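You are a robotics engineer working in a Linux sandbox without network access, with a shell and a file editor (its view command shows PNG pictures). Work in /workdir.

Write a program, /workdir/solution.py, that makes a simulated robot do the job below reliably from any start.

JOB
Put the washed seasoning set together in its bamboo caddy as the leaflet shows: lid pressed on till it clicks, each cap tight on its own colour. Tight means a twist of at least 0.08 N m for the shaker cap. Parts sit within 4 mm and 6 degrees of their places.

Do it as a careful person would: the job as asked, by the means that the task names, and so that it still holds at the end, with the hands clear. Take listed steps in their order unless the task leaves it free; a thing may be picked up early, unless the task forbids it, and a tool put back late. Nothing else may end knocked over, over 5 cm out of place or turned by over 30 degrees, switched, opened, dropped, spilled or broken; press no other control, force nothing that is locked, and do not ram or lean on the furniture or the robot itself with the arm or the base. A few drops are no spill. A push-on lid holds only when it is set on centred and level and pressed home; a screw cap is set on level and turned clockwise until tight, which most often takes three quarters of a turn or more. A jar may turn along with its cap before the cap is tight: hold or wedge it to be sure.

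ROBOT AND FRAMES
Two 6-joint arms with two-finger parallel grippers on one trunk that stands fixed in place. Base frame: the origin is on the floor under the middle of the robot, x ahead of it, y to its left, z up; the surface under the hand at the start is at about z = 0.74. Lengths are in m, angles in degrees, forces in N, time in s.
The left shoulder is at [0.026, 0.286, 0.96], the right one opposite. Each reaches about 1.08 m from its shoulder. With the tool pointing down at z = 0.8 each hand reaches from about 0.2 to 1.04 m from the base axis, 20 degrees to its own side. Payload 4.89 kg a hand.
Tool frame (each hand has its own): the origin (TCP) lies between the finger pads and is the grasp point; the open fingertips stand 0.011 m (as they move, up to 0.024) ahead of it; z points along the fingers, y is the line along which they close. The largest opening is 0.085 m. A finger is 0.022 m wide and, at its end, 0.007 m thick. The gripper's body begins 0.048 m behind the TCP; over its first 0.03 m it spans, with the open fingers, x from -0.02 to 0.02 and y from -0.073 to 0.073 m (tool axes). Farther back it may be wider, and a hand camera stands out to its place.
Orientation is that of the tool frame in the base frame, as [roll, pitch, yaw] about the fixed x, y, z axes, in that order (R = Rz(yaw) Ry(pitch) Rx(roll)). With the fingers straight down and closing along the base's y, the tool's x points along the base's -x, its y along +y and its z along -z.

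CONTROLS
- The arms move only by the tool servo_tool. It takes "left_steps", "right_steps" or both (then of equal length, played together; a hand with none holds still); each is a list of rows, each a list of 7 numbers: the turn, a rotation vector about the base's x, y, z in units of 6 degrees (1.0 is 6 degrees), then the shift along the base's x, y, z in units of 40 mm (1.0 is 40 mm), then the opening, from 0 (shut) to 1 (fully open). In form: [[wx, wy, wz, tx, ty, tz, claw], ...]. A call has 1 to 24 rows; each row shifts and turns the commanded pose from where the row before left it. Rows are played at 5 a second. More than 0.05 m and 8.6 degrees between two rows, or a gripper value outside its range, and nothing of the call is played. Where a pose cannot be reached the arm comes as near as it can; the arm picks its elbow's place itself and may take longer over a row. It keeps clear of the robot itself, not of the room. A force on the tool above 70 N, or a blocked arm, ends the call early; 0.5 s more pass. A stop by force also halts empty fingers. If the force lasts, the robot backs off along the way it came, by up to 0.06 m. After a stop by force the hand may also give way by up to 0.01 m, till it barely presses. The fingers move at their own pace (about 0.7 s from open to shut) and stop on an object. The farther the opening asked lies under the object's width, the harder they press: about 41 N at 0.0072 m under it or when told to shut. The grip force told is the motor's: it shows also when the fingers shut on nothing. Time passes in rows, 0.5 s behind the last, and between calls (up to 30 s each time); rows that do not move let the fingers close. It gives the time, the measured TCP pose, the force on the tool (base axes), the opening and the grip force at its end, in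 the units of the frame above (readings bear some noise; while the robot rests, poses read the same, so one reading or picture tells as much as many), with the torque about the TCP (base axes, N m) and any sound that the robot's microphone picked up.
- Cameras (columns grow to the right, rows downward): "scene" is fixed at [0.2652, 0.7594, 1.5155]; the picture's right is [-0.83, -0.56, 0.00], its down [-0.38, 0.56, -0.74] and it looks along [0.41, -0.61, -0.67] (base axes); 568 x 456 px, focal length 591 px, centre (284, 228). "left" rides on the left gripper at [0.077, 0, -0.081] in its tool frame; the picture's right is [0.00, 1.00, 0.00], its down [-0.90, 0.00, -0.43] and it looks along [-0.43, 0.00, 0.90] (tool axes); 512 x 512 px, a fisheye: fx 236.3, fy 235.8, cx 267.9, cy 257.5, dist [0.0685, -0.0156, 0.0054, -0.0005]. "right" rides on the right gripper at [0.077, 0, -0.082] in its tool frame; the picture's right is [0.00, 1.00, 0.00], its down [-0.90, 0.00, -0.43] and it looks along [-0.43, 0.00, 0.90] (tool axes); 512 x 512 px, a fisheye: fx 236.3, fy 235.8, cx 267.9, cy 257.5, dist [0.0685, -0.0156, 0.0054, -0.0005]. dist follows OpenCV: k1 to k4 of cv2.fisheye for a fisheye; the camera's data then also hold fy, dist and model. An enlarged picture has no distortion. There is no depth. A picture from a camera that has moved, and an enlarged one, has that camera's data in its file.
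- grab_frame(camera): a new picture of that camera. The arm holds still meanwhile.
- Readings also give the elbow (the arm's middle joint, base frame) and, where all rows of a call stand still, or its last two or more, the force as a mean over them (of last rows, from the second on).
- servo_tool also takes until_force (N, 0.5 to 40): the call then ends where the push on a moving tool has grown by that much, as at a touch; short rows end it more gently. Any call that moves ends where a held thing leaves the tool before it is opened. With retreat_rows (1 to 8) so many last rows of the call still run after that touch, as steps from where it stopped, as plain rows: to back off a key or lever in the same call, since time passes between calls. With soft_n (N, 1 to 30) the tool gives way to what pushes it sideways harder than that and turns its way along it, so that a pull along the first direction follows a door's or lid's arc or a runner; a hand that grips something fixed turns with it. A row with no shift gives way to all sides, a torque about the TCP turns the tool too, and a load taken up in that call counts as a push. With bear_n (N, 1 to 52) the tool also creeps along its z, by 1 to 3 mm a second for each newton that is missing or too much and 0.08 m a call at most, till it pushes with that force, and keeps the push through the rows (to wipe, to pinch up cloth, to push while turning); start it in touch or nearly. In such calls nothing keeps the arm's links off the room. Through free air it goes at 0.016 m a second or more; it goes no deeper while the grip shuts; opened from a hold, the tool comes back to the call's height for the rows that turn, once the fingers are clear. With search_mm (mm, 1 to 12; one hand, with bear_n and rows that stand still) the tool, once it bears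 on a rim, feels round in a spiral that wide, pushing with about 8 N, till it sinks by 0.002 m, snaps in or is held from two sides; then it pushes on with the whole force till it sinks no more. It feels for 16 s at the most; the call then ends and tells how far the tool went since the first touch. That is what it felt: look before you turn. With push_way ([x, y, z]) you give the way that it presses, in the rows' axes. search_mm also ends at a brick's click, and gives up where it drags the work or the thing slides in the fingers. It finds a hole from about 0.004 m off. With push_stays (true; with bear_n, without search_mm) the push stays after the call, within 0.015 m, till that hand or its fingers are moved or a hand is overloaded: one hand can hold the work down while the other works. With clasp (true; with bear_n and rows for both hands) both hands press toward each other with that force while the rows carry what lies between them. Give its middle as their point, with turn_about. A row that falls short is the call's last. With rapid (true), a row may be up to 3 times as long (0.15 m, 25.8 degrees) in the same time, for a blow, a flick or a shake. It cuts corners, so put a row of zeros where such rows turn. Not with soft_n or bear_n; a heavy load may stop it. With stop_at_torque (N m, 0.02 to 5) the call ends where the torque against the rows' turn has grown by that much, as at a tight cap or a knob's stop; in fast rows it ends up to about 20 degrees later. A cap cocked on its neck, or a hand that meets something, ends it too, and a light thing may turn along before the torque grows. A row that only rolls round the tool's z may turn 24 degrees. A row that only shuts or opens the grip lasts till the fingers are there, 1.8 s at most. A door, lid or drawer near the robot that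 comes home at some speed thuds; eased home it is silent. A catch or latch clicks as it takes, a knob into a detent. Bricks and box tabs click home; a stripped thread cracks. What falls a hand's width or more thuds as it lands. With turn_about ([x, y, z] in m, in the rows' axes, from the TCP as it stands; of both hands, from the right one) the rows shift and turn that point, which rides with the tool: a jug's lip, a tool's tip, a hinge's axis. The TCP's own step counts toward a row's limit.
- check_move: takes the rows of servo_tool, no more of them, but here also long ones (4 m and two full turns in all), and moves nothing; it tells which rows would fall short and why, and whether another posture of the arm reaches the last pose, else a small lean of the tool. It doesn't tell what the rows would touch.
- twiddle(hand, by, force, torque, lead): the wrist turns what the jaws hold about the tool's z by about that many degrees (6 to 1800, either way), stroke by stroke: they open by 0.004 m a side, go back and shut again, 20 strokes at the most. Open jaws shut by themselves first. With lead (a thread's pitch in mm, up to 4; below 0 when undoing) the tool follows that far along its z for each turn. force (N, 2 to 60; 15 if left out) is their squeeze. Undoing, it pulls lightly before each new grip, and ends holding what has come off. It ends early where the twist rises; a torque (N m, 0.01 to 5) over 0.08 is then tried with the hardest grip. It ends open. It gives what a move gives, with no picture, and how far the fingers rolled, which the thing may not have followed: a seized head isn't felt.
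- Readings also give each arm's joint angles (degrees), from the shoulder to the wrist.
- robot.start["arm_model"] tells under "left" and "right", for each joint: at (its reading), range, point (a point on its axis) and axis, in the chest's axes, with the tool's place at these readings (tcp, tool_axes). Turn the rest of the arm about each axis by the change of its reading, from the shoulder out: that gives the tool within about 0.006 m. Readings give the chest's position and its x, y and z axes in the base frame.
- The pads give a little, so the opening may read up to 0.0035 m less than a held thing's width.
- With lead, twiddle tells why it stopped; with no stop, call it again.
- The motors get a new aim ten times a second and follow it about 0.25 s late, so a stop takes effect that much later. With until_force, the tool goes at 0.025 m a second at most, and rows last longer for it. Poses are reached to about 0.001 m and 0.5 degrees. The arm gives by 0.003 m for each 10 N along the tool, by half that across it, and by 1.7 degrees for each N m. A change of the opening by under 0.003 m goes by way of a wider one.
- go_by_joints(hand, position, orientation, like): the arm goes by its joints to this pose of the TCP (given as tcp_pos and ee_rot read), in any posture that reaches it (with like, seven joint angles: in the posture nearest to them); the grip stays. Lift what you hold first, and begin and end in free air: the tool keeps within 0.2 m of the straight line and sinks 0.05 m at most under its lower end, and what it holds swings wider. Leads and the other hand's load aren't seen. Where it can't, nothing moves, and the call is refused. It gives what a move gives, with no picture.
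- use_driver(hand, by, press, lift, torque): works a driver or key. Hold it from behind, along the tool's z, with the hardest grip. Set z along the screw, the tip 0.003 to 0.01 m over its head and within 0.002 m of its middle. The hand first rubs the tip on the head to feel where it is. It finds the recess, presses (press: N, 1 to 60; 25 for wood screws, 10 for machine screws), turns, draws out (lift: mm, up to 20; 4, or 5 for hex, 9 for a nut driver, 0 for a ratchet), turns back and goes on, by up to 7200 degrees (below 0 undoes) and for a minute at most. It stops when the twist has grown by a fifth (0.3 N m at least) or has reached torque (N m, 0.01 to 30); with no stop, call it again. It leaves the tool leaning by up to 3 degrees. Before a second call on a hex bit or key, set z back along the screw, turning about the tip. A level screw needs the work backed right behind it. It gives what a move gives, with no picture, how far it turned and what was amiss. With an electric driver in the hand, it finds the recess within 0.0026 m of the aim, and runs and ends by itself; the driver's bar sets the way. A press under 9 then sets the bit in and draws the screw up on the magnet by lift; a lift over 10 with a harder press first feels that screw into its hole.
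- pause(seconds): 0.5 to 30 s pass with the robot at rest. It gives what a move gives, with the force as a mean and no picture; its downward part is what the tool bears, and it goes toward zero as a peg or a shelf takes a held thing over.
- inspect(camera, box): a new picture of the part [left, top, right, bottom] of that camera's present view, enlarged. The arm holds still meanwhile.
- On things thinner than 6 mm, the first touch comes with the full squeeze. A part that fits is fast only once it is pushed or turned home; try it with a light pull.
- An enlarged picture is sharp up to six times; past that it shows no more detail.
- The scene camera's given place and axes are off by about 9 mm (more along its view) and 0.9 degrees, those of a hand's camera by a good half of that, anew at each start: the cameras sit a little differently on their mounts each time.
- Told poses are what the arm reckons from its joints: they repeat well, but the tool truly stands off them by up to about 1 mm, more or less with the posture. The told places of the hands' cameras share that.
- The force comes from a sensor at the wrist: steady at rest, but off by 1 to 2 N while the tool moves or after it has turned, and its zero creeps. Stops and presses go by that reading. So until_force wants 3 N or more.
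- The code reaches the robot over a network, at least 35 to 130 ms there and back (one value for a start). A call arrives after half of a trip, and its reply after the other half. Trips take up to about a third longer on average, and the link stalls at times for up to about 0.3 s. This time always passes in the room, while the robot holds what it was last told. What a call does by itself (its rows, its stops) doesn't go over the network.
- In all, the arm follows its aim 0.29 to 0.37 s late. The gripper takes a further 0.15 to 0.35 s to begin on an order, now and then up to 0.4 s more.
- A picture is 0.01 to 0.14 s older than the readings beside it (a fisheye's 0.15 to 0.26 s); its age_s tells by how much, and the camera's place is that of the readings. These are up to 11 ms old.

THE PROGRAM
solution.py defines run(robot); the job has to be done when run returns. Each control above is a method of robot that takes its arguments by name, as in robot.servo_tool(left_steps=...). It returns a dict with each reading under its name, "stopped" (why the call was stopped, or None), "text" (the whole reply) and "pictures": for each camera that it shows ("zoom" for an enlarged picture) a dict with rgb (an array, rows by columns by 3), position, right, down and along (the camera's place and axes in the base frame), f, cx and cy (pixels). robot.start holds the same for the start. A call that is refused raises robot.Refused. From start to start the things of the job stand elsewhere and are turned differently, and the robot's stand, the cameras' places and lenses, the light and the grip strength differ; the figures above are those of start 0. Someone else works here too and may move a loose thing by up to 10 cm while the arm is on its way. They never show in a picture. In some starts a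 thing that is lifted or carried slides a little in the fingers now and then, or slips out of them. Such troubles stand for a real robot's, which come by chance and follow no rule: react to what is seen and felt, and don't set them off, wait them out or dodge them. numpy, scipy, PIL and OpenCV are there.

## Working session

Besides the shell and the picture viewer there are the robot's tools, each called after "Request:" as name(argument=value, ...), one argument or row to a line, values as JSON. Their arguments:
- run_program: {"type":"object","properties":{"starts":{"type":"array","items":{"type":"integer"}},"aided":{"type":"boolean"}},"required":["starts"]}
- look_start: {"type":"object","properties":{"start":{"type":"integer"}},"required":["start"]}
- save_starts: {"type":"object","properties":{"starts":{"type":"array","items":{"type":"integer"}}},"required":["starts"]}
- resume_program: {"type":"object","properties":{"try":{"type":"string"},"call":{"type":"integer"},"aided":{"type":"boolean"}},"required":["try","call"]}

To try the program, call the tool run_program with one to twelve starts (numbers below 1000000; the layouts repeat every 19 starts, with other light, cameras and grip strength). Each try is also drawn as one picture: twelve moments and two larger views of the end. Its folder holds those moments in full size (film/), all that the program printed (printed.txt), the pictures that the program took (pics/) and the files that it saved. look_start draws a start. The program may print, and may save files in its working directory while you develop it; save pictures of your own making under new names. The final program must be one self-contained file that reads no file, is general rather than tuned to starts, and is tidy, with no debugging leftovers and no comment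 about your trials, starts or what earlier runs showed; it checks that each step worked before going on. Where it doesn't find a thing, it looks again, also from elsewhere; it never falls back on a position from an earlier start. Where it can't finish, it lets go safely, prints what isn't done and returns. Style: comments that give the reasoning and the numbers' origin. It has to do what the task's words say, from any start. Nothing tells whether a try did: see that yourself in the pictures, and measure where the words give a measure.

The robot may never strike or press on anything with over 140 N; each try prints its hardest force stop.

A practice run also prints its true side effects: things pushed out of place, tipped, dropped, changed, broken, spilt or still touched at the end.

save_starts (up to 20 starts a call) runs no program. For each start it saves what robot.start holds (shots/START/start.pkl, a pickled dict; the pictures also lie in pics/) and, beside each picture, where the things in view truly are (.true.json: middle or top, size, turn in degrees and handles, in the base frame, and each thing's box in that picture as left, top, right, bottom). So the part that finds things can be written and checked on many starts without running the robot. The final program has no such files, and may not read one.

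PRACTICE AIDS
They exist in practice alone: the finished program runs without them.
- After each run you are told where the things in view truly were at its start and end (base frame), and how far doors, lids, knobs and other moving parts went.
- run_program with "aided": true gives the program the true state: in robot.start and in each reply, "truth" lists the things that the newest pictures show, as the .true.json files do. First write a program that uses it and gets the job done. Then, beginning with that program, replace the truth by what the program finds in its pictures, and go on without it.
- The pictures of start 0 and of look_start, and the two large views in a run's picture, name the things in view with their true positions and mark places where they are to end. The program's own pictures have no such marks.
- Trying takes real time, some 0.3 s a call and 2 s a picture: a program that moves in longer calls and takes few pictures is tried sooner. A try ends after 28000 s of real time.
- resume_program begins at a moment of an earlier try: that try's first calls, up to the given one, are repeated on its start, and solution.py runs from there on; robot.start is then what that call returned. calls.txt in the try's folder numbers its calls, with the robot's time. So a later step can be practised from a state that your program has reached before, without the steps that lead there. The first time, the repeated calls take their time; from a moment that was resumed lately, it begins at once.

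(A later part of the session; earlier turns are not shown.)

```bash
cd /workdir; ls; wc -l src/*.py; cat src/h_scene.py
```

```text
build.sh
exp
pics
runs
shots
solution.py
src
start0
tools
v
    99 src/a_head.py
    92 src/b_shape.py
   333 src/c_parts.py
   117 src/d_view.py
   314 src/e_find.py
   188 src/f_arm.py
   251 src/g_plan.py
   257 src/h_scene.py
   383 src/i_job.py
    57 src/z_dev.py
  2091 total
# ---------------------------------------------------------------- knowing where things are

FOUND = 0.55        # share of its edges by which a thing is known in a close view; it mostly shows over 0.8
LOOKOUT = 0.31      # the hand's height over the table for a wide view; it clears the leaflet's top
# Where the camera goes (x, y). The first four show the whole table, the others show it from elsewhere.
LOOKOUTS = [(0.78, y) for y in (0.15, 0.45, -0.15, -0.45)]
MORE_LOOKOUTS = [(x, y) for x in (0.62, 0.9) for y in (0.6, 0.3, 0.0, -0.3, -0.6)]


class Scene:
    """The arms and the things on the table: finds the things and moves the hands clear of them."""

    def __init__(self, robot):
        readings = dict(robot.start)
        self.arms = [Arm(robot, side, readings) for side in HANDS]
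        self.caddy, self.leaflet = Thing("caddy", CADDY), Thing("leaflet", LEAFLET)
        self.parts = leaflet_steps(self.caddy)
        self.things = [self.caddy, self.leaflet, *self.parts]
        self.carried = None     # the transfer under way while a hand holds a part
        self.looks = collections.Counter()      # how often a lost part has been sought from a lookout

    def others(self, *left_out):
        return [thing for thing in self.things if thing.found and thing not in left_out]

    def load_of(self, arm):
        return self.carried.thing if self.carried and self.carried.arm is arm else None

    def travel(self, arm, goal):
        for other in self.arms:
            if other is not arm:
                self.park(other)
        self.fly(arm, goal)

    def park(self, arm):
        """Takes a hand to its own end of the table, unless it is out of the way already."""
        if arm.sign * arm.aim[1, 3] < 0.45:
            self.fly(arm, shift(0.68, 0.52 * arm.sign, TABLE + 0.2) @ DOWN)

    def fly(self, arm, goal):
        """Straight up, across above all parts, and straight down to the goal."""
        load = self.load_of(arm)
        points = np.r_[hand_points(round(max(arm.opening, 0))), hand_points(round(arm.claw))]
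        if load:
            # The load stays clear even if it slides to the very tips.
            grasp = self.carried.grasp
            sagged = shift(z=0.008 - grasp.grip.depth) @ arm.aim @ inverse(grasp.tool)
            points = np.r_[points, carry(inverse(arm.aim) @ sagged, load.kind.hull)]
        floor = max([TABLE + SHAKER.height] + [part.hull[:, 2].max() for part in self.others(load, self.leaflet)]) + 0.015

        def aloft(pose):
            return shift(z=max(0.0, floor - carry(pose, points)[:, 2].min())) @ pose

        def room(poses):
            return min(clearance(carry(pose, points), self.others(self.caddy, *self.parts)) for pose in poses)

        # Where the hand or its load would swing too near the leaflet, the way bends toward the robot.
        up, over = aloft(arm.aim), aloft(goal)
        for back in (0, 0.05, 0.1, 0.15, 0.2):
            stops = [up, shift(-back) @ up, shift(-back) @ over, over] if back else [up, over]
            across = [aloft(pose) for leg in itertools.pairwise(stops) for pose in arm.line(*leg)]
            if room(across) > 0.7 * room([up, over]):
                break
        arm.play(arm.line(arm.aim, up, 0.03) + across + arm.line(over, goal, 0.03))
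        arm.settle()
        if load:
            load.pose = arm.pose @ inverse(self.carried.grasp.tool)

    def look_down(self, x, y):
        """Takes a free hand's camera over that spot, the fingers toward the middle, and returns the arm."""
        arm = min(self.arms, key=lambda arm: (self.load_of(arm) is not None, -arm.sign * y))
        if self.caddy.found and not arm.calibrated:
            self.calibrate(arm)
        arm.claw = FULLY_OPEN
        self.travel(arm, upright(x, y, TABLE + LOOKOUT, -90 * arm.sign) @ DOWN @ shift(-arm.mount[0, 3]))
        return arm

    def find_missing(self):
        """Looks for the caddy, then for the leaflet and the parts, from as many places as it takes."""
        for group in ([self.caddy], self.parts):
            lookouts = LOOKOUTS + MORE_LOOKOUTS
            while missing := [thing for thing in group if not thing.found and (thing.pose is None or thing is self.caddy)]:
                if not lookouts:
                    raise GiveUp(f"the {missing[0].name} is nowhere to be seen")
                self.discover(self.look_down(*lookouts.pop(0)), missing)
            if not self.leaflet.found:
                self.find_leaflet()
        for part in self.parts:
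            # The nearest places first; when a part is lost again, others take their turn.
            lookouts = sorted(LOOKOUTS + MORE_LOOKOUTS, key=lambda spot: length(spot - part.pose[:2, 3]) + 0.1 * self.looks[part, spot])
            while not part.found:
                if not lookouts:
                    raise GiveUp(f"the {part.name} is nowhere to be seen")
                self.looks[part, lookouts[0]] += 1
                self.recover(self.look_down(*lookouts.pop(0)), part)

    def discover(self, arm, missing):
        """Picks likely places from a wide view, and makes sure of each in an enlarged one."""
        wide = arm.look()
        gains = colour_gains(wide)
        show("wide", self.caddy, wide, np.eye(4), 0)  #dev
        for sought in {(thing.kind, thing.colours[-1]): thing for thing in missing}.values():
            kind = sought.kind
            for guess in candidates(wide, gains, sought, self.others()):
                if all(thing.found for thing in missing if thing.kind is kind):
                    break
                view = arm.look(carry(guess, kind.hull))
                covers = view.in_front(kind, guess, self.others())
                pose, share = way_of_search(kind)(view, kind, guess, 4 * MM, 180 if kind is DIPPER else 6, FROM_AFAR, covers)
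                left = [thing for thing in missing if thing.kind is kind and not thing.found]
                colour = colour_of(view, gains, kind, pose, covers) if kind.paint and len(left) > 1 else left[0].colour
                show("seek", sought, view, pose, share)  #dev
                thing = next((thing for thing in left if thing.colour == colour), None)
                taken = any(other.distance(carry(pose, [0, 0, 8 * MM])) < 0 for other in self.others())
                if thing and share > FOUND and not taken and Outline(view, kind.shape, pose, covers).share_seen > 0.7:
                    self.place(thing, upright(*pose[:2, 3], TABLE, yaw_of(pose)))

    def recover(self, arm, thing):
        """Looks for a lost part from two places. It may have fallen, so it may lie in any attitude and on anything."""
        kind, known, wide = thing.kind, self.others(), arm.look()
        gains = colour_gains(wide)
        show("wide", self.caddy, wide, np.eye(4), 0)  #dev
        spots = likely_spots(wide, gains, thing, known)
        margin = (2 * kind.size + 0.01) * np.r_[np.eye(3), -np.eye(3)]
        firsts = [arm.look(spot + margin) for spot in spots]
        if spots:
            self.travel(arm, shift(-0.13 if wide.eye[0] > 0.7 else 0.13) @ arm.aim)
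        for spot, first in zip(spots, firsts):
            views = [first, arm.look(spot + margin)]
            pose, share = best_tumbled(views, kind, tumbled_candidates(first, gains, thing, spot), known)
            for view in views: show("seek", thing, view, shift(*spot) if pose is None else pose, share)  #dev
            # The real thing shows 0.7 of its edges or more, a wrong pose 0.6 at most.
            if share < 0.65 or kind.paint and thing.colour not in (colour_of(view, gains, kind, pose, known) for view in views):
                continue
            if kind is WELL and tilt_of(pose) > 90:
                pose = pose @ END_OVER_END      # from afar its ends look alike
            fits = [(pose, share - 0.07)]
            for height in (TABLE, thing.home[2, 3], thing.home[2, 3] + thing.proud):
                level = upright(*kind.middle(pose)[:2], height, yaw_of(pose))
                if kind.gap(pose, level) < 8 * MM:
                    level, share = fit(views, kind.shape, level, STANDING, covers=known)
                    fits.append((upright(*level[:2, 3], height, yaw_of(level)), share))
            self.place(thing, best_of(fits)[0])
            note("RECOVERED", thing.name, kind.middle(thing.pose).round(3), round(tilt_of(thing.pose), 1))  #dev
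            return

    def assembly(self):
        return [self.caddy, *(part for part in self.parts if part.seated)]

    def place(self, thing, pose):
        """Notes where a thing is. The caddy and what sits in it go together."""
        gap = thing.kind.lowest(pose) - TABLE
        if gap < 3 * MM:
            pose = shift(z=-gap) @ pose
        if thing in self.assembly() and thing.pose is not None:
            # A part can turn a little in its seat, so only the caddy tells how they all have turned.
            change = pose @ inverse(thing.pose) if thing is self.caddy else shift(*(pose - thing.pose)[:3, 3])
            for each in self.assembly():
                each.pose, each.found = change @ each.pose, True
        thing.pose, thing.found = pose, True

    def lose(self, thing):
        """Marks a thing that isn't where it was, so that it is looked for."""
        for each in self.assembly() if thing is self.caddy else [thing]:
            each.found = False
        thing.seated = False
        raise Trouble(f"the {thing.name} is not where it was")

    def find_leaflet(self):
        """The leaflet's board faces the robot from behind the caddy, leaning back by 30 degrees."""
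        arm = self.arms[0]
        if not arm.calibrated:
            self.calibrate(arm)
        x, y = self.caddy.pose[:2, 3]
        for aside in (0, 0.2, -0.2):
            self.travel(arm, shift(x - 0.05, y + aside, TABLE + LOOKOUT) @ turn("y", -35) @ DOWN)
            view = arm.look()
            pose, share = search(view, LEAFLET, shift(x + 0.25, y + aside, TABLE) @ turn("y", 30), 0.14, 25, FROM_AFAR)
            show("leaf", self.leaflet, view, pose, share)  #dev
            # Its printed grid lets a wrong pose show up to 0.7 of the edges.
            if share > 0.75:
                return self.place(self.leaflet, pose)
        raise GiveUp("the leaflet is nowhere to be seen")

    def calibrate(self, arm):
        """Finds the camera's true place on the hand from eight views of the caddy.

        Rolling the hand on the spot shows the camera's offset; doing so at two heights shows its slant.
        """
        poses, cameras, seen, caddy = [], [], [], self.caddy.pose
        arm.claw = FULLY_OPEN
        for back, height, rolls in ((0.0, 0.135, (-135, -45, 45, 135)), (0.14, 0.33, (135, 45, -45, -135))):
            spot = arm.drawn_in(shift(*self.caddy.pose[:2, 3] + [-back, back * arm.sign], TABLE + height) @ DOWN)
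            for roll in rolls:
                self.travel(arm, swung(spot, spot[:3, 3], roll + arm.posture(spot)[2]))
                view = arm.look(carry(caddy, CADDY.hull))
                covers = view.in_front(CADDY, caddy, self.others(self.caddy))
                caddy, share = search_in_depth(view, CADDY, caddy, 0.04, 4, FROM_AFAR, covers)
                show("cal", self.caddy, view, caddy, share)  #dev
                if share < FOUND:
                    self.lose(self.caddy)
                poses.append(arm.pose)
                cameras.append(camera_pose(view.lens))
                seen.append((share, cameras[-1], inverse(view.pose) @ caddy))
        arm.match_readings(poses, cameras)
        # A right fit shows 0.9 of the edges. Up to two poorer ones are left out.
        least = min(0.8, sorted(share for share, _, _ in seen)[2])
        sightings = [(camera @ inverse(arm.told_mount), pose) for share, camera, pose in seen if share >= least]
        mount, self.caddy.pose, miss = true_mount(arm.told_mount, sightings)
        note("mount", arm.side, _d(arm.told_mount, mount), round(miss / MM, 2), (arm.told_mount[:3, 3] / MM).round(2), _d(np.eye(4), nudged(np.eye(4), arm.bias)))  #dev
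        # Sightings agree to 1 mm unless the caddy was moved meanwhile.
        if miss > 2 * MM:
            self.lose(self.caddy)
        arm.mount, arm.calibrated = mount, True

    def measure(self, arm, thing, give=STANDING, about=None):
        """A close look at a thing, or at its part round a point. Returns the pose seen, or None."""
        points = carry(thing.pose, thing.kind.shape.points)
        view = arm.look(points[length(points - (thing.pose[:3, 3] if about is None else about)) < 0.095])
        covers = view.in_front(thing.kind, thing.pose, self.others(thing))
        pose, share = fit([view], thing.kind.shape, thing.pose, give, 4 * MM, covers)
        if share < 0.8:
            farther = search(view, thing.kind, thing.pose, 0.015, 15, give, covers)
            pose, share = farther if farther[1] > share + 0.1 else (pose, share)
        if thing.kind is WELL and not thing.seated and share > FOUND and view.scale_at(pose[:3, 3]) > 5 / MM:
            pose = true_ends(view, pose)
        show("meas", thing, view, pose, share)  #dev
        return thing.kind.nearest_alike(pose, thing.pose) if share > FOUND else None

    def confirm(self, arm, thing, about=None):
        """Brings a resting thing's pose up to date."""
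        def astray():
            return pose is None or (thing.seated and not thing.rests_at(pose, aside=4 * MM))

        pose = self.measure(arm, thing, STANDING if thing.level else ASKEW, about)
        if astray() and thing.seated:
            # Either the caddy has been moved with all that is in it, or the part has left its seat.
            self.confirm(arm, self.caddy)
            pose = self.measure(arm, thing, STANDING, about)
        if astray():
            self.lose(thing)
        if thing.level and tilt_of(pose) < 90:
            pose = nudged(thing.pose, change_between(thing.pose, pose) * [1, 1, 0, 0, 0, 1])
        self.place(thing, pose)

    def check_around(self, arm, spot, left_out):
        """Makes sure that the loose things near a spot have not been moved, as far as they show."""
        view = arm.look()
        for thing in self.others(self.leaflet, *left_out):
            if not thing.seated and thing.distance(spot) < 0.15:
                covers = view.in_front(thing.kind, thing.pose, self.others(thing))
                if Outline(view, thing.kind.shape, thing.pose, covers).share_seen > 0.6:
                    pose, share = fit([view], thing.kind.shape, thing.pose, STANDING, 4 * MM, covers)
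                    if share < 0.55: show("near", thing, view, pose, share)  #dev
                    if share < 0.35:
                        self.lose(thing)
```

```bash
cd /workdir; cat exp/bases.py; cat build.sh; cat tools/ed.py
```

```text
exec(open('/workdir/tools/lib.py').read())
W=pickle.load(open('/tmp/bases.pkl','rb'))
for n,i,r in W:
    if r['name']!='dipper well': continue
    v=mkview(r); T=world(r); th=T[r['index']]; cov=v.in_front(th.kind,th.pose,[t for t in T if t.found and t is not th])
    p0,s0=fit([v],th.kind.shape,th.pose,STANDING,4*MM,cov); fits=[]
    for dx,dy in itertools.product((-2,0,2),repeat=2):
        p=shift(dx*MM,dy*MM)@th.pose
        for _ in range(2):
            m=shift(*(p-th.pose)[:3,3]); c=[replace(x,pose=m@x.pose) if x.seated else x for x in cov]
            p,s=fit([v],th.kind.shape,p,slack(1,0.5,0.2,2),1.5*MM,c)
        fits.append((p,s))
    p,s=best_of(fits); s2=max([x for q,x in fits if apart(p,q)>0.001],default=0)
    print(n,i,'%.2f'%s0,D(th.pose,p0)[:2].tolist(),'%.2f/%.2f'%(s,s2),'' if apart(p,p0)<0.0003 else D(th.pose,p)[:2].tolist(),end=' | ')
#!/bin/bash
# ./build.sh dev|final [extra.py] -> solution.py ; lines ending in #dev are dropped from the final build
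cd /workdir
if [ "$1" = dev ]; then cat src/[a-z]_*.py > solution.py; else cat src/[a-y]_*.py | grep -v '#dev$' > solution.py; fi
[ -n "$2" ] && cat $2 >> solution.py; python3 -c "import ast;ast.parse(open('solution.py').read())"
def _p(path):
    if '/' in path: return path
    return '/workdir/src/'+path+('' if path.endswith('.py') else '.py')
def sub(path, old, new):
    path=_p(path)
    s=open(path).read(); assert s.count(old)==1,(path,old,s.count(old)); open(path,'w').write(s.replace(old,new))
def between(path, a, b, new):
    path=_p(path)
    s=open(path).read(); i=s.index(a); j=s.index(b,i+1) if b else len(s); open(path,'w').write(s[:i]+new+s[j:])
```

```bash
cd /workdir; cat src/i_job.py
```

```text
# ---------------------------------------------------------------- the job

# Over a thread's last 30 degrees the twist rises to 0.13 N m, and then the cap goes no farther. A stop
# at 0.2 N m feels that end, and is well over the 0.08 asked for even if the sensor has drifted by 0.05.
TIGHT = 0.2
PITCH = 2.7 * MM
PUSH_DOWN = {"push_way": [0, 0, -1], "may_stop": True}


class Job(Scene):
    def __init__(self, robot):
        super().__init__(robot)
        self.area = None        # the table between the parts' first places, where one may be set down
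        self.missed = 0         # how often the part in the hand has failed to go down

    def assemble(self):
        """Does the next step that is due, again and again. After a trouble it backs off and looks anew."""
        troubles = collections.Counter()
        while True:
            part = next((part for part in self.parts if not part.seated), None)
            try:
                self.find_missing()
                if self.area is None:
                    self.area = cv2.convexHull(np.float32([each.pose[:2, 3] for each in self.parts]))[:, 0]
                if part:
                    self.bring(part)
                elif self.review():
                    return
            except Trouble as trouble:
                print(f"Trouble: {trouble}.")
                note("TROUBLE", trouble)  #dev
                self.back_off()
            troubles[part] += 1
            if troubles[part] > 15:
                raise GiveUp("15 tries have not finished one step")

    def bring(self, part):
        """Carries a part to its seat and fastens it, or sets it down on the way to take it anew."""
        thing = self.carried.thing if self.carried else part
        if not self.carried and not thing.proud and any(thing.rests_at(thing.base.pose @ seat) for seat in thing.seats):
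            return thing.mark_seated()      # it has fallen into place
        seats = free_seats(self.arms, thing, self.others(thing)) if thing is part and self.missed < 2 else []
        transfer = next(filter(None, self.plans(thing, seats)), None)
        if transfer is None:
            raise GiveUp(f"no hand can bring the {thing.name} to its place")
        note("PLAN", thing.name, transfer.arm.side, transfer.grasp.lean, transfer.grasp.grip.width, transfer.seat is not None, round(transfer.cost))  #dev
        if not transfer.arm.calibrated:
            self.calibrate(transfer.arm)
        if transfer.grasp.grip is DRAG:
            return self.drag(transfer)
        # A lid or cap that is on already is only fastened: lifting it might lift what it sits on.
        arrived = transfer.arrived
        if not self.carried:
            self.take(transfer)
        self.carried = transfer
        if not arrived:
            self.line_up(transfer)
            self.lower(transfer)
        if transfer.seat is not None and thing.proud:
            self.grip_fully(transfer)
            (self.press_home if thing.kind is LID else self.screw_on)(transfer)
        self.let_go(transfer)
        self.check_rest(transfer)

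    def plans(self, thing, seats):
        """Ways to go on with a part, the most direct first; None for each that is blocked."""
        planned = functools.partial(plan, self.arms, thing, seats, self.others(thing), self.area)
        if self.carried:
            yield planned(self.carried.grasp.grip.righting, self.carried)
            return
        tilt = tilt_of(thing.pose)
        if tilt < 70:
            yield planned(False)
        if tilt > 10 and grasps_of(thing.kind, True):
            yield planned(True)
        # Loose parts that leave no room for the fingers are set down elsewhere, outside a ring round it.
        ring = Thing("ring", Kind(None, ((160, 160, 80, 0, None),), 0), pose=shift(*thing.pose[:2, 3], TABLE - 0.01))
        loose = {part: part.distance(thing.kind.middle(thing.pose)) for part in self.parts
                 if part is not thing and not part.seated}
        for part in sorted(loose, key=loose.get):
            if loose[part] < thing.kind.size + 0.04:
                yield plan(self.arms, part, [], [*self.others(part), ring], self.area, tilt_of(part.pose) > 70)
        yield plan_drag(self.arms, thing, self.others(thing), self.area)

    def drag(self, transfer):
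        """Slides a part along under the fingertips. With 3 N they grip it, but slip if it meets something."""
        thing, arm = transfer.thing, transfer.arm
        tool, move = thing.pose @ transfer.grasp.tool, transfer.goal @ inverse(thing.pose)
        arm.claw = 0
        self.travel(arm, shift(z=0.03) @ tool)
        self.check_around(arm, thing.pose[:3, 3], [thing])
        thing.found, thing.pose = False, transfer.goal
        if arm.feel(shift(z=-0.012) @ tool):
            arm.play([arm.aim] * 3 + arm.line(arm.aim, move @ arm.aim, 3 * MM), bear_n=3, **PUSH_DOWN)
            arm.aim = arm.pose
        arm.rise(0.03)

    def take(self, transfer):
        thing, arm, grasp = transfer.thing, transfer.arm, transfer.grasp
        arm.claw = grasp.opened
        self.travel(arm, shift(z=0.012) @ self.way_in(thing, grasp)[0])
        self.check_around(arm, thing.pose[:3, 3], [thing])
        self.confirm(arm, thing)
        above, near, tool = self.way_in(thing, grasp)
        turned = length(change_between(arm.aim, tool)[3:]) > np.radians(25)
        if turned or not arm.reaches(tool) or crowding(arm, tool, grasp.opened, self.others(thing)) == np.inf:
            raise Trouble(f"the {thing.name} needs another grasp")
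        arm.move(above)
        if arm.feel(near, tool, force=5):
            thing.mishaps += (grasp.tool,)
            raise Trouble(f"the fingers met something at the {thing.name}")
        arm.set_claw(0)
        note("grip", round(arm.opening, 1), arm.readings[arm.side + "_grip_force"], arm.force)  #dev
        if not arm.grips(grasp.grip.width):
            arm.set_claw(max(grasp.opened, arm.opening + 8))
            thing.mishaps += (grasp.tool,)
            raise Trouble(f"the fingers missed the {thing.name}")
        transfer.grasp = replace(grasp, tool=inverse(thing.pose) @ arm.pose)

    def way_in(self, thing, grasp):
        """The open hand's poses above a part, near it and on it. The last stretch runs along the faces to be pinched."""
        tool = thing.pose @ grasp.tool
        near = shift(*grasp.grip.depth * unit(UP - tool[2, 1] * tool[:3, 1])) @ tool
        return shift(z=max(0.0, self.lift_clear(thing, near, grasp))) @ near, near, tool

    @staticmethod
    def lift_clear(thing, tool, grasp):
        """How far the open hand has to rise from this pose till it is 5 mm above the thing."""
        return thing.hull[:, 2].max() - carry(tool, hand_points(grasp.opened))[:, 2].min() + 5 * MM

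    def measure_load(self, transfer):
        """Sees how the part lies in the fingers. It mostly slides straight down, but may also drift and pivot."""
        thing, arm, grasp = transfer.thing, transfer.arm, transfer.grasp
        if not arm.grips(grasp.grip.width):
            raise Trouble(f"the {thing.name} has slipped out")
        points = thing.kind.shape.points
        points = carry(arm.pose @ inverse(grasp.tool), points[length(points) < 0.095])
        all_the_way = np.arange(-5 * MM, grasp.grip.depth + 5 * MM, 5 * MM)
        best = None, 0.0
        for slides, drift, pivot in (([0], 0.5 + abs(grasp.lean) / 30, 0.7), (all_the_way, 2, 3), (all_the_way, 7, 15)):
            margin = (drift + 3) * MM * np.r_[np.eye(3), -np.eye(3)]
            view = arm.look(np.concatenate([points + way for way in (*margin, -slides[-1] * UP)]))
            closing = view.tool[:3, 1]
            axes = np.c_[np.cross(closing, UP), closing, UP]
            pads = carry(view.tool, [0, 0, (fingertip(grasp.grip.width) - 8) * MM])
            spins = axes * np.radians([0.5 + pivot / 4, pivot, 0.7 + pivot / 3])
            fits = []
            for slid in slides:
                guess = shift(z=-slid) @ view.tool @ inverse(grasp.tool)
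                give = np.block([[axes * [drift, 0.8, 3] * MM, np.cross(spins.T, guess[:3, 3] - pads).T],
                                 [np.zeros((3, 3)), spins]])
                fits.append(fit([view], thing.kind.shape, guess, give, (5 + 1.5 * drift) * MM))
            pose, share = best_of(fits)
            thing.pose = view.tool @ inverse(grasp.tool)  #dev
            show("held", thing, view, pose, share)  #dev
            if share > best[1] + 0.1:
                best = inverse(thing.kind.nearest_alike(pose, guess)) @ view.tool, share
            if best[1] > 0.75:
                break
        if best[1] > FOUND:
            transfer.grasp = replace(grasp, tool=best[0])
            thing.pose = arm.pose @ inverse(best[0])
        elif transfer.seat is not None:
            self.miss(transfer, "can't be made out in the hand")

    def miss(self, transfer, what):
        self.missed += 1
        transfer.thing.mishaps += (transfer.grasp.tool,)
        raise Trouble(f"the {transfer.thing.name} {what}")

    def line_up(self, transfer):
        """Carries a part over its goal. One camera sees both from there, so most of its errors cancel."""
        thing, arm, seat = transfer.thing, transfer.arm, transfer.seat
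        entry = 0.0 if seat is None else thing.depth
        hover = entry + max(0.02, transfer.grasp.grip.depth + 5 * MM)
        arm.rise(0.02, 0.008)
        self.travel(arm, shift(z=hover) @ transfer.goal @ transfer.grasp.tool)
        self.measure_load(transfer)
        if seat is None:
            self.check_around(arm, transfer.goal[:3, 3], [thing])
        else:
            self.confirm(arm, thing.base, transfer.goal[:3, 3])
            transfer.goal = thing.base.pose @ seat
        tool = transfer.goal @ transfer.grasp.tool
        change = change_between(arm.aim, tool)
        if length(change[:2]) > 0.015 or length(change[3:]) > np.radians(6) or not arm.reaches(tool):
            raise Trouble(f"the {thing.name} has to be lined up anew")
        arm.move(shift(z=entry + 0.01) @ tool)

    def lower(self, transfer):
        """Lowers a part till it touches. If it is caught on a rim, it hops round that spot in a spiral 2 mm wide."""
        thing, arm = transfer.thing, transfer.arm
        for hop in range(12):
            goal = shift(*carry(turn("z", 137.5 * hop), [0.65 * MM * np.sqrt(hop), 0, 0])) @ transfer.goal
            if hop:
                arm.move(shift(z=thing.pose[2, 3] - goal[2, 3] + 5 * MM) @ goal @ transfer.grasp.tool)
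            touched = arm.feel(shift(z=-8 * MM) @ goal @ transfer.grasp.tool)
            thing.pose = arm.pose @ inverse(transfer.grasp.tool)
            note("down", hop, touched, _d(goal, thing.pose), arm.force)  #dev
            # On the bare table there is nothing to be caught on.
            down = transfer.seat is None or replace(transfer, goal=goal).arrived
            if not down:
                # It may be down all the same, if it has slid in the fingers meanwhile.
                self.measure_load(transfer)
                down = replace(transfer, goal=goal).arrived
            if touched and down:
                thing.pose = transfer.goal
                return
            if not touched or thing.pose[2, 3] > goal[2, 3] + thing.depth + 3 * MM:
                break
        self.miss(transfer, "does not go down to its place")

    def let_go(self, transfer):
        thing, arm, grasp = transfer.thing, transfer.arm, transfer.grasp
        arm.set_claw(grasp.opened)
        self.carried, self.missed = None, 0
        arm.rise(self.lift_clear(thing, arm.pose, grasp) + 0.025)
        arm.settle()

    def check_rest(self, transfer):
        """Sees where a part has come to rest, and whether that is its seat."""
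        thing, arm, seat = transfer.thing, transfer.arm, transfer.seat
        pose = self.measure(arm, thing, slack(2, 2, 1.5, 3))
        if pose is None:
            self.lose(thing)
        level = upright(*pose[:2, 3], transfer.goal[2, 3], yaw_of(pose))
        self.place(thing, level if replace(thing, pose=pose).rests_at(level) else pose)
        if seat is None:
            return
        if not thing.rests_at(transfer.goal):
            self.confirm(arm, thing.base, pose[:3, 3])      # it may have given way
        if not thing.rests_at(thing.base.pose @ seat):
            raise Trouble(f"the {thing.name} doesn't sit right")
        thing.mark_seated()

    @staticmethod
    def grip_fully(transfer):
        """A lid or cap that has slid in the fingers is taken at full depth again before it is fastened."""
        arm, grasp = transfer.arm, transfer.grasp
        slid = carry(grasp.tool, hand_points(grasp.grip.width))[:, 2].min() - grasp.grip.low * MM
        note("slid", round(slid / MM, 1))  #dev
        if abs(slid) > 2 * MM:
            arm.set_claw(grasp.opened)
            arm.feel(shift(z=-slid) @ arm.aim)
            arm.set_claw(0)
            transfer.grasp = replace(grasp, tool=shift(z=-slid) @ grasp.tool)

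    def press_home(self, transfer):
        """Presses the lid down by its knob until it is heard to snap, which takes under 20 N."""
        arm = transfer.arm
        for force in (26, 38, 50):
            heard = arm.play([arm.aim] * 8, bear_n=force, **PUSH_DOWN)["text"]
            note("press", force, arm.pose[:3, 3], arm.force)  #dev
            snapped = "snap" in heard or "click" in heard
            if snapped:
                break
        # The push outlasts the call, so it is eased off before the fingers open.
        arm.play([arm.aim] * 6, bear_n=1, **PUSH_DOWN)
        arm.aim = arm.pose
        if not snapped:
            self.miss(transfer, "did not click")

    def screw_on(self, transfer):
        """Turns a cap down its thread till it is tight. Its square pocket keeps the shaker from turning along."""
        thing, arm, grasp = transfer.thing, transfer.arm, transfer.grasp
        first, others, turned = arm.aim, self.others(thing), 0.0
        centre = (first @ inverse(grasp.tool))[:3, 3]

        def way(step):
            return stroke(arm, arm.aim, grasp.opened, centre, step, others)

        def sunk(angle):
            return min(PITCH * angle / 360, thing.proud)

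        def grip_anew():
            arm.set_claw(grasp.opened)
            arm.play([arm.aim, *way(STROKE_STEP)])
            # With each new grip the hand creeps down by a millimetre or two, till its tips would catch on the glass.
            arm.aim = arm.pose
            note("  open", ((arm.pose - first)[:3, 3] / MM).round(1), round(sunk(turned) / MM, 1))  #dev
            arm.move(shift(z=-sunk(turned)) @ swung(first, centre, yaw_of(arm.aim @ inverse(first))))
            arm.set_claw(0)
            note("regrip", ((arm.pose - first)[:3, 3] / MM).round(1), arm.force, arm.twist)  #dev
            if not arm.grips(grasp.grip.width) or len(way(-STROKE_STEP)) < 3:
                raise Trouble(f"the {thing.name} can't be turned on with this grip")

        def tighten(step, rows=1):
            """Turns on clockwise, by `step` degrees in each row; tells whether the twist has stopped it."""
            nonlocal turned
            before, angles = arm.aim, step * np.arange(1, int(rows) + 1)
            # At first the hand runs 0.5 mm ahead of the thread, which presses the cap on with 2 N.
            depth = sunk(turned) if turned else -0.5 * MM
            poses = [shift(z=depth - sunk(turned + angle)) @ swung(before, centre, -angle) for angle in angles]
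            stopped = arm.play(poses, may_stop=True, stop_at_torque=TIGHT)["stopped"]
            turned -= np.degrees(change_between(before, arm.aim)[5])
            note("screw", round(turned, 1), ((arm.pose - first)[:3, 3] / MM).round(1), arm.force, arm.twist, round(arm.opening, 1), bool(stopped))  #dev
            if stopped and "torque" not in stopped:
                raise Trouble(stopped)
            return bool(stopped)

        # The sensor drifts as the wrist turns, so one stop proves little. At the thread's end the
        # twist has to come twice in a row, short of it four times, and each time with a new grip.
        stops = 0
        while stops < (2 if turned > THREAD - 5 else 4):
            if turned > 2 * THREAD:
                raise Trouble(f"the {thing.name} does not get tight")
            if (stops and turned <= THREAD - 5) or len(way(-STROKE_STEP)) < 3:
                grip_anew()
            # Short calls keep the drift small.
            room = STROKE_STEP * len(way(-STROKE_STEP))
            quick = 0 if stops else min(room, THREAD - 25 - turned, 90) // STROKE_STEP
            if quick > 0:
                held = tighten(STROKE_STEP, quick)
            else:
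                # A stop counts from the twist at the call's start, so that is eased off first. It takes
                # 0.3 s to act, so the last stretch goes slowly, or the whole caddy would be turned along.
                tighten(-1)
                held = tighten(1.25, min(room, 30) // 1.25)
            stops = stops + 1 if held else 0
        # The shaker has turned by 3 degrees into its pocket's walls; this sets it straight again.
        arm.play([swung(arm.aim, centre, 2.5)])

    def back_off(self):
        """After a trouble: lets go of a part that is down or lost, and lifts the hands straight up out of the work."""
        if self.carried and not self.carried.arm.grips(self.carried.grasp.grip.width):
            self.carried.thing.found = False
        if self.carried and (self.carried.arrived or not self.carried.thing.found):
            with contextlib.suppress(Trouble):
                self.carried.arm.set_claw(self.carried.grasp.opened)
            self.carried, self.missed = None, 0
        for arm in self.arms:
            lift = TABLE + 0.17 - arm.aim[2, 3]
            if lift > 0:
                with contextlib.suppress(Trouble):
                    arm.rise(lift)
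                    arm.settle()
        if self.carried:
            self.carried.thing.pose = self.carried.arm.pose @ inverse(self.carried.grasp.tool)

    def review(self):
        """A last look at the parts on top. One that two views miss at its place is due again."""
        doubtful = {part: None for part in self.parts if part.kind in (LID, CAP)}
        for aside in (0.0, -0.12):
            arm = self.look_down(*self.caddy.pose[:2, 3] + [0, aside])
            self.confirm(arm, self.caddy)
            for part in list(doubtful):
                doubtful[part] = pose = self.measure(arm, part, slack(2, 1, 1, 3))
                if pose is not None and replace(part, pose=pose).rests_at(part.home, aside=4 * MM):
                    del doubtful[part]
                note("review", part.name, pose is not None and _d(part.home, part.kind.nearest_alike(pose, part.home)))  #dev
            if not doubtful:
                return True
        for part, pose in doubtful.items():
            part.seated, part.found, part.pose = False, pose is not None, part.pose if pose is None else pose
        return False

    def leave(self):
        """Sets down what a hand still holds and takes both hands away."""
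        try:
            if self.carried:
                self.bring(None)
        except (Trouble, GiveUp):
            self.back_off()
        with contextlib.suppress(Trouble):
            if self.carried:
                # No free place is to be had: it goes gently onto whatever lies below.
                arm = self.carried.arm
                arm.feel(shift(z=TABLE - arm.aim[2, 3]) @ arm.aim)
                self.let_go(self.carried)
        for arm in self.arms:
            with contextlib.suppress(Trouble):
                self.park(arm)


def run(robot):
    job = Job(robot)
    _STATE["job"] = job  #dev
    try:
        job.assemble()
    except GiveUp as reason:
        undone = ", ".join(part.name for part in job.parts if not part.seated)
        print(f"Stopped, since {reason}. Not in place: {undone or 'nothing'}.")
    job.leave()
```

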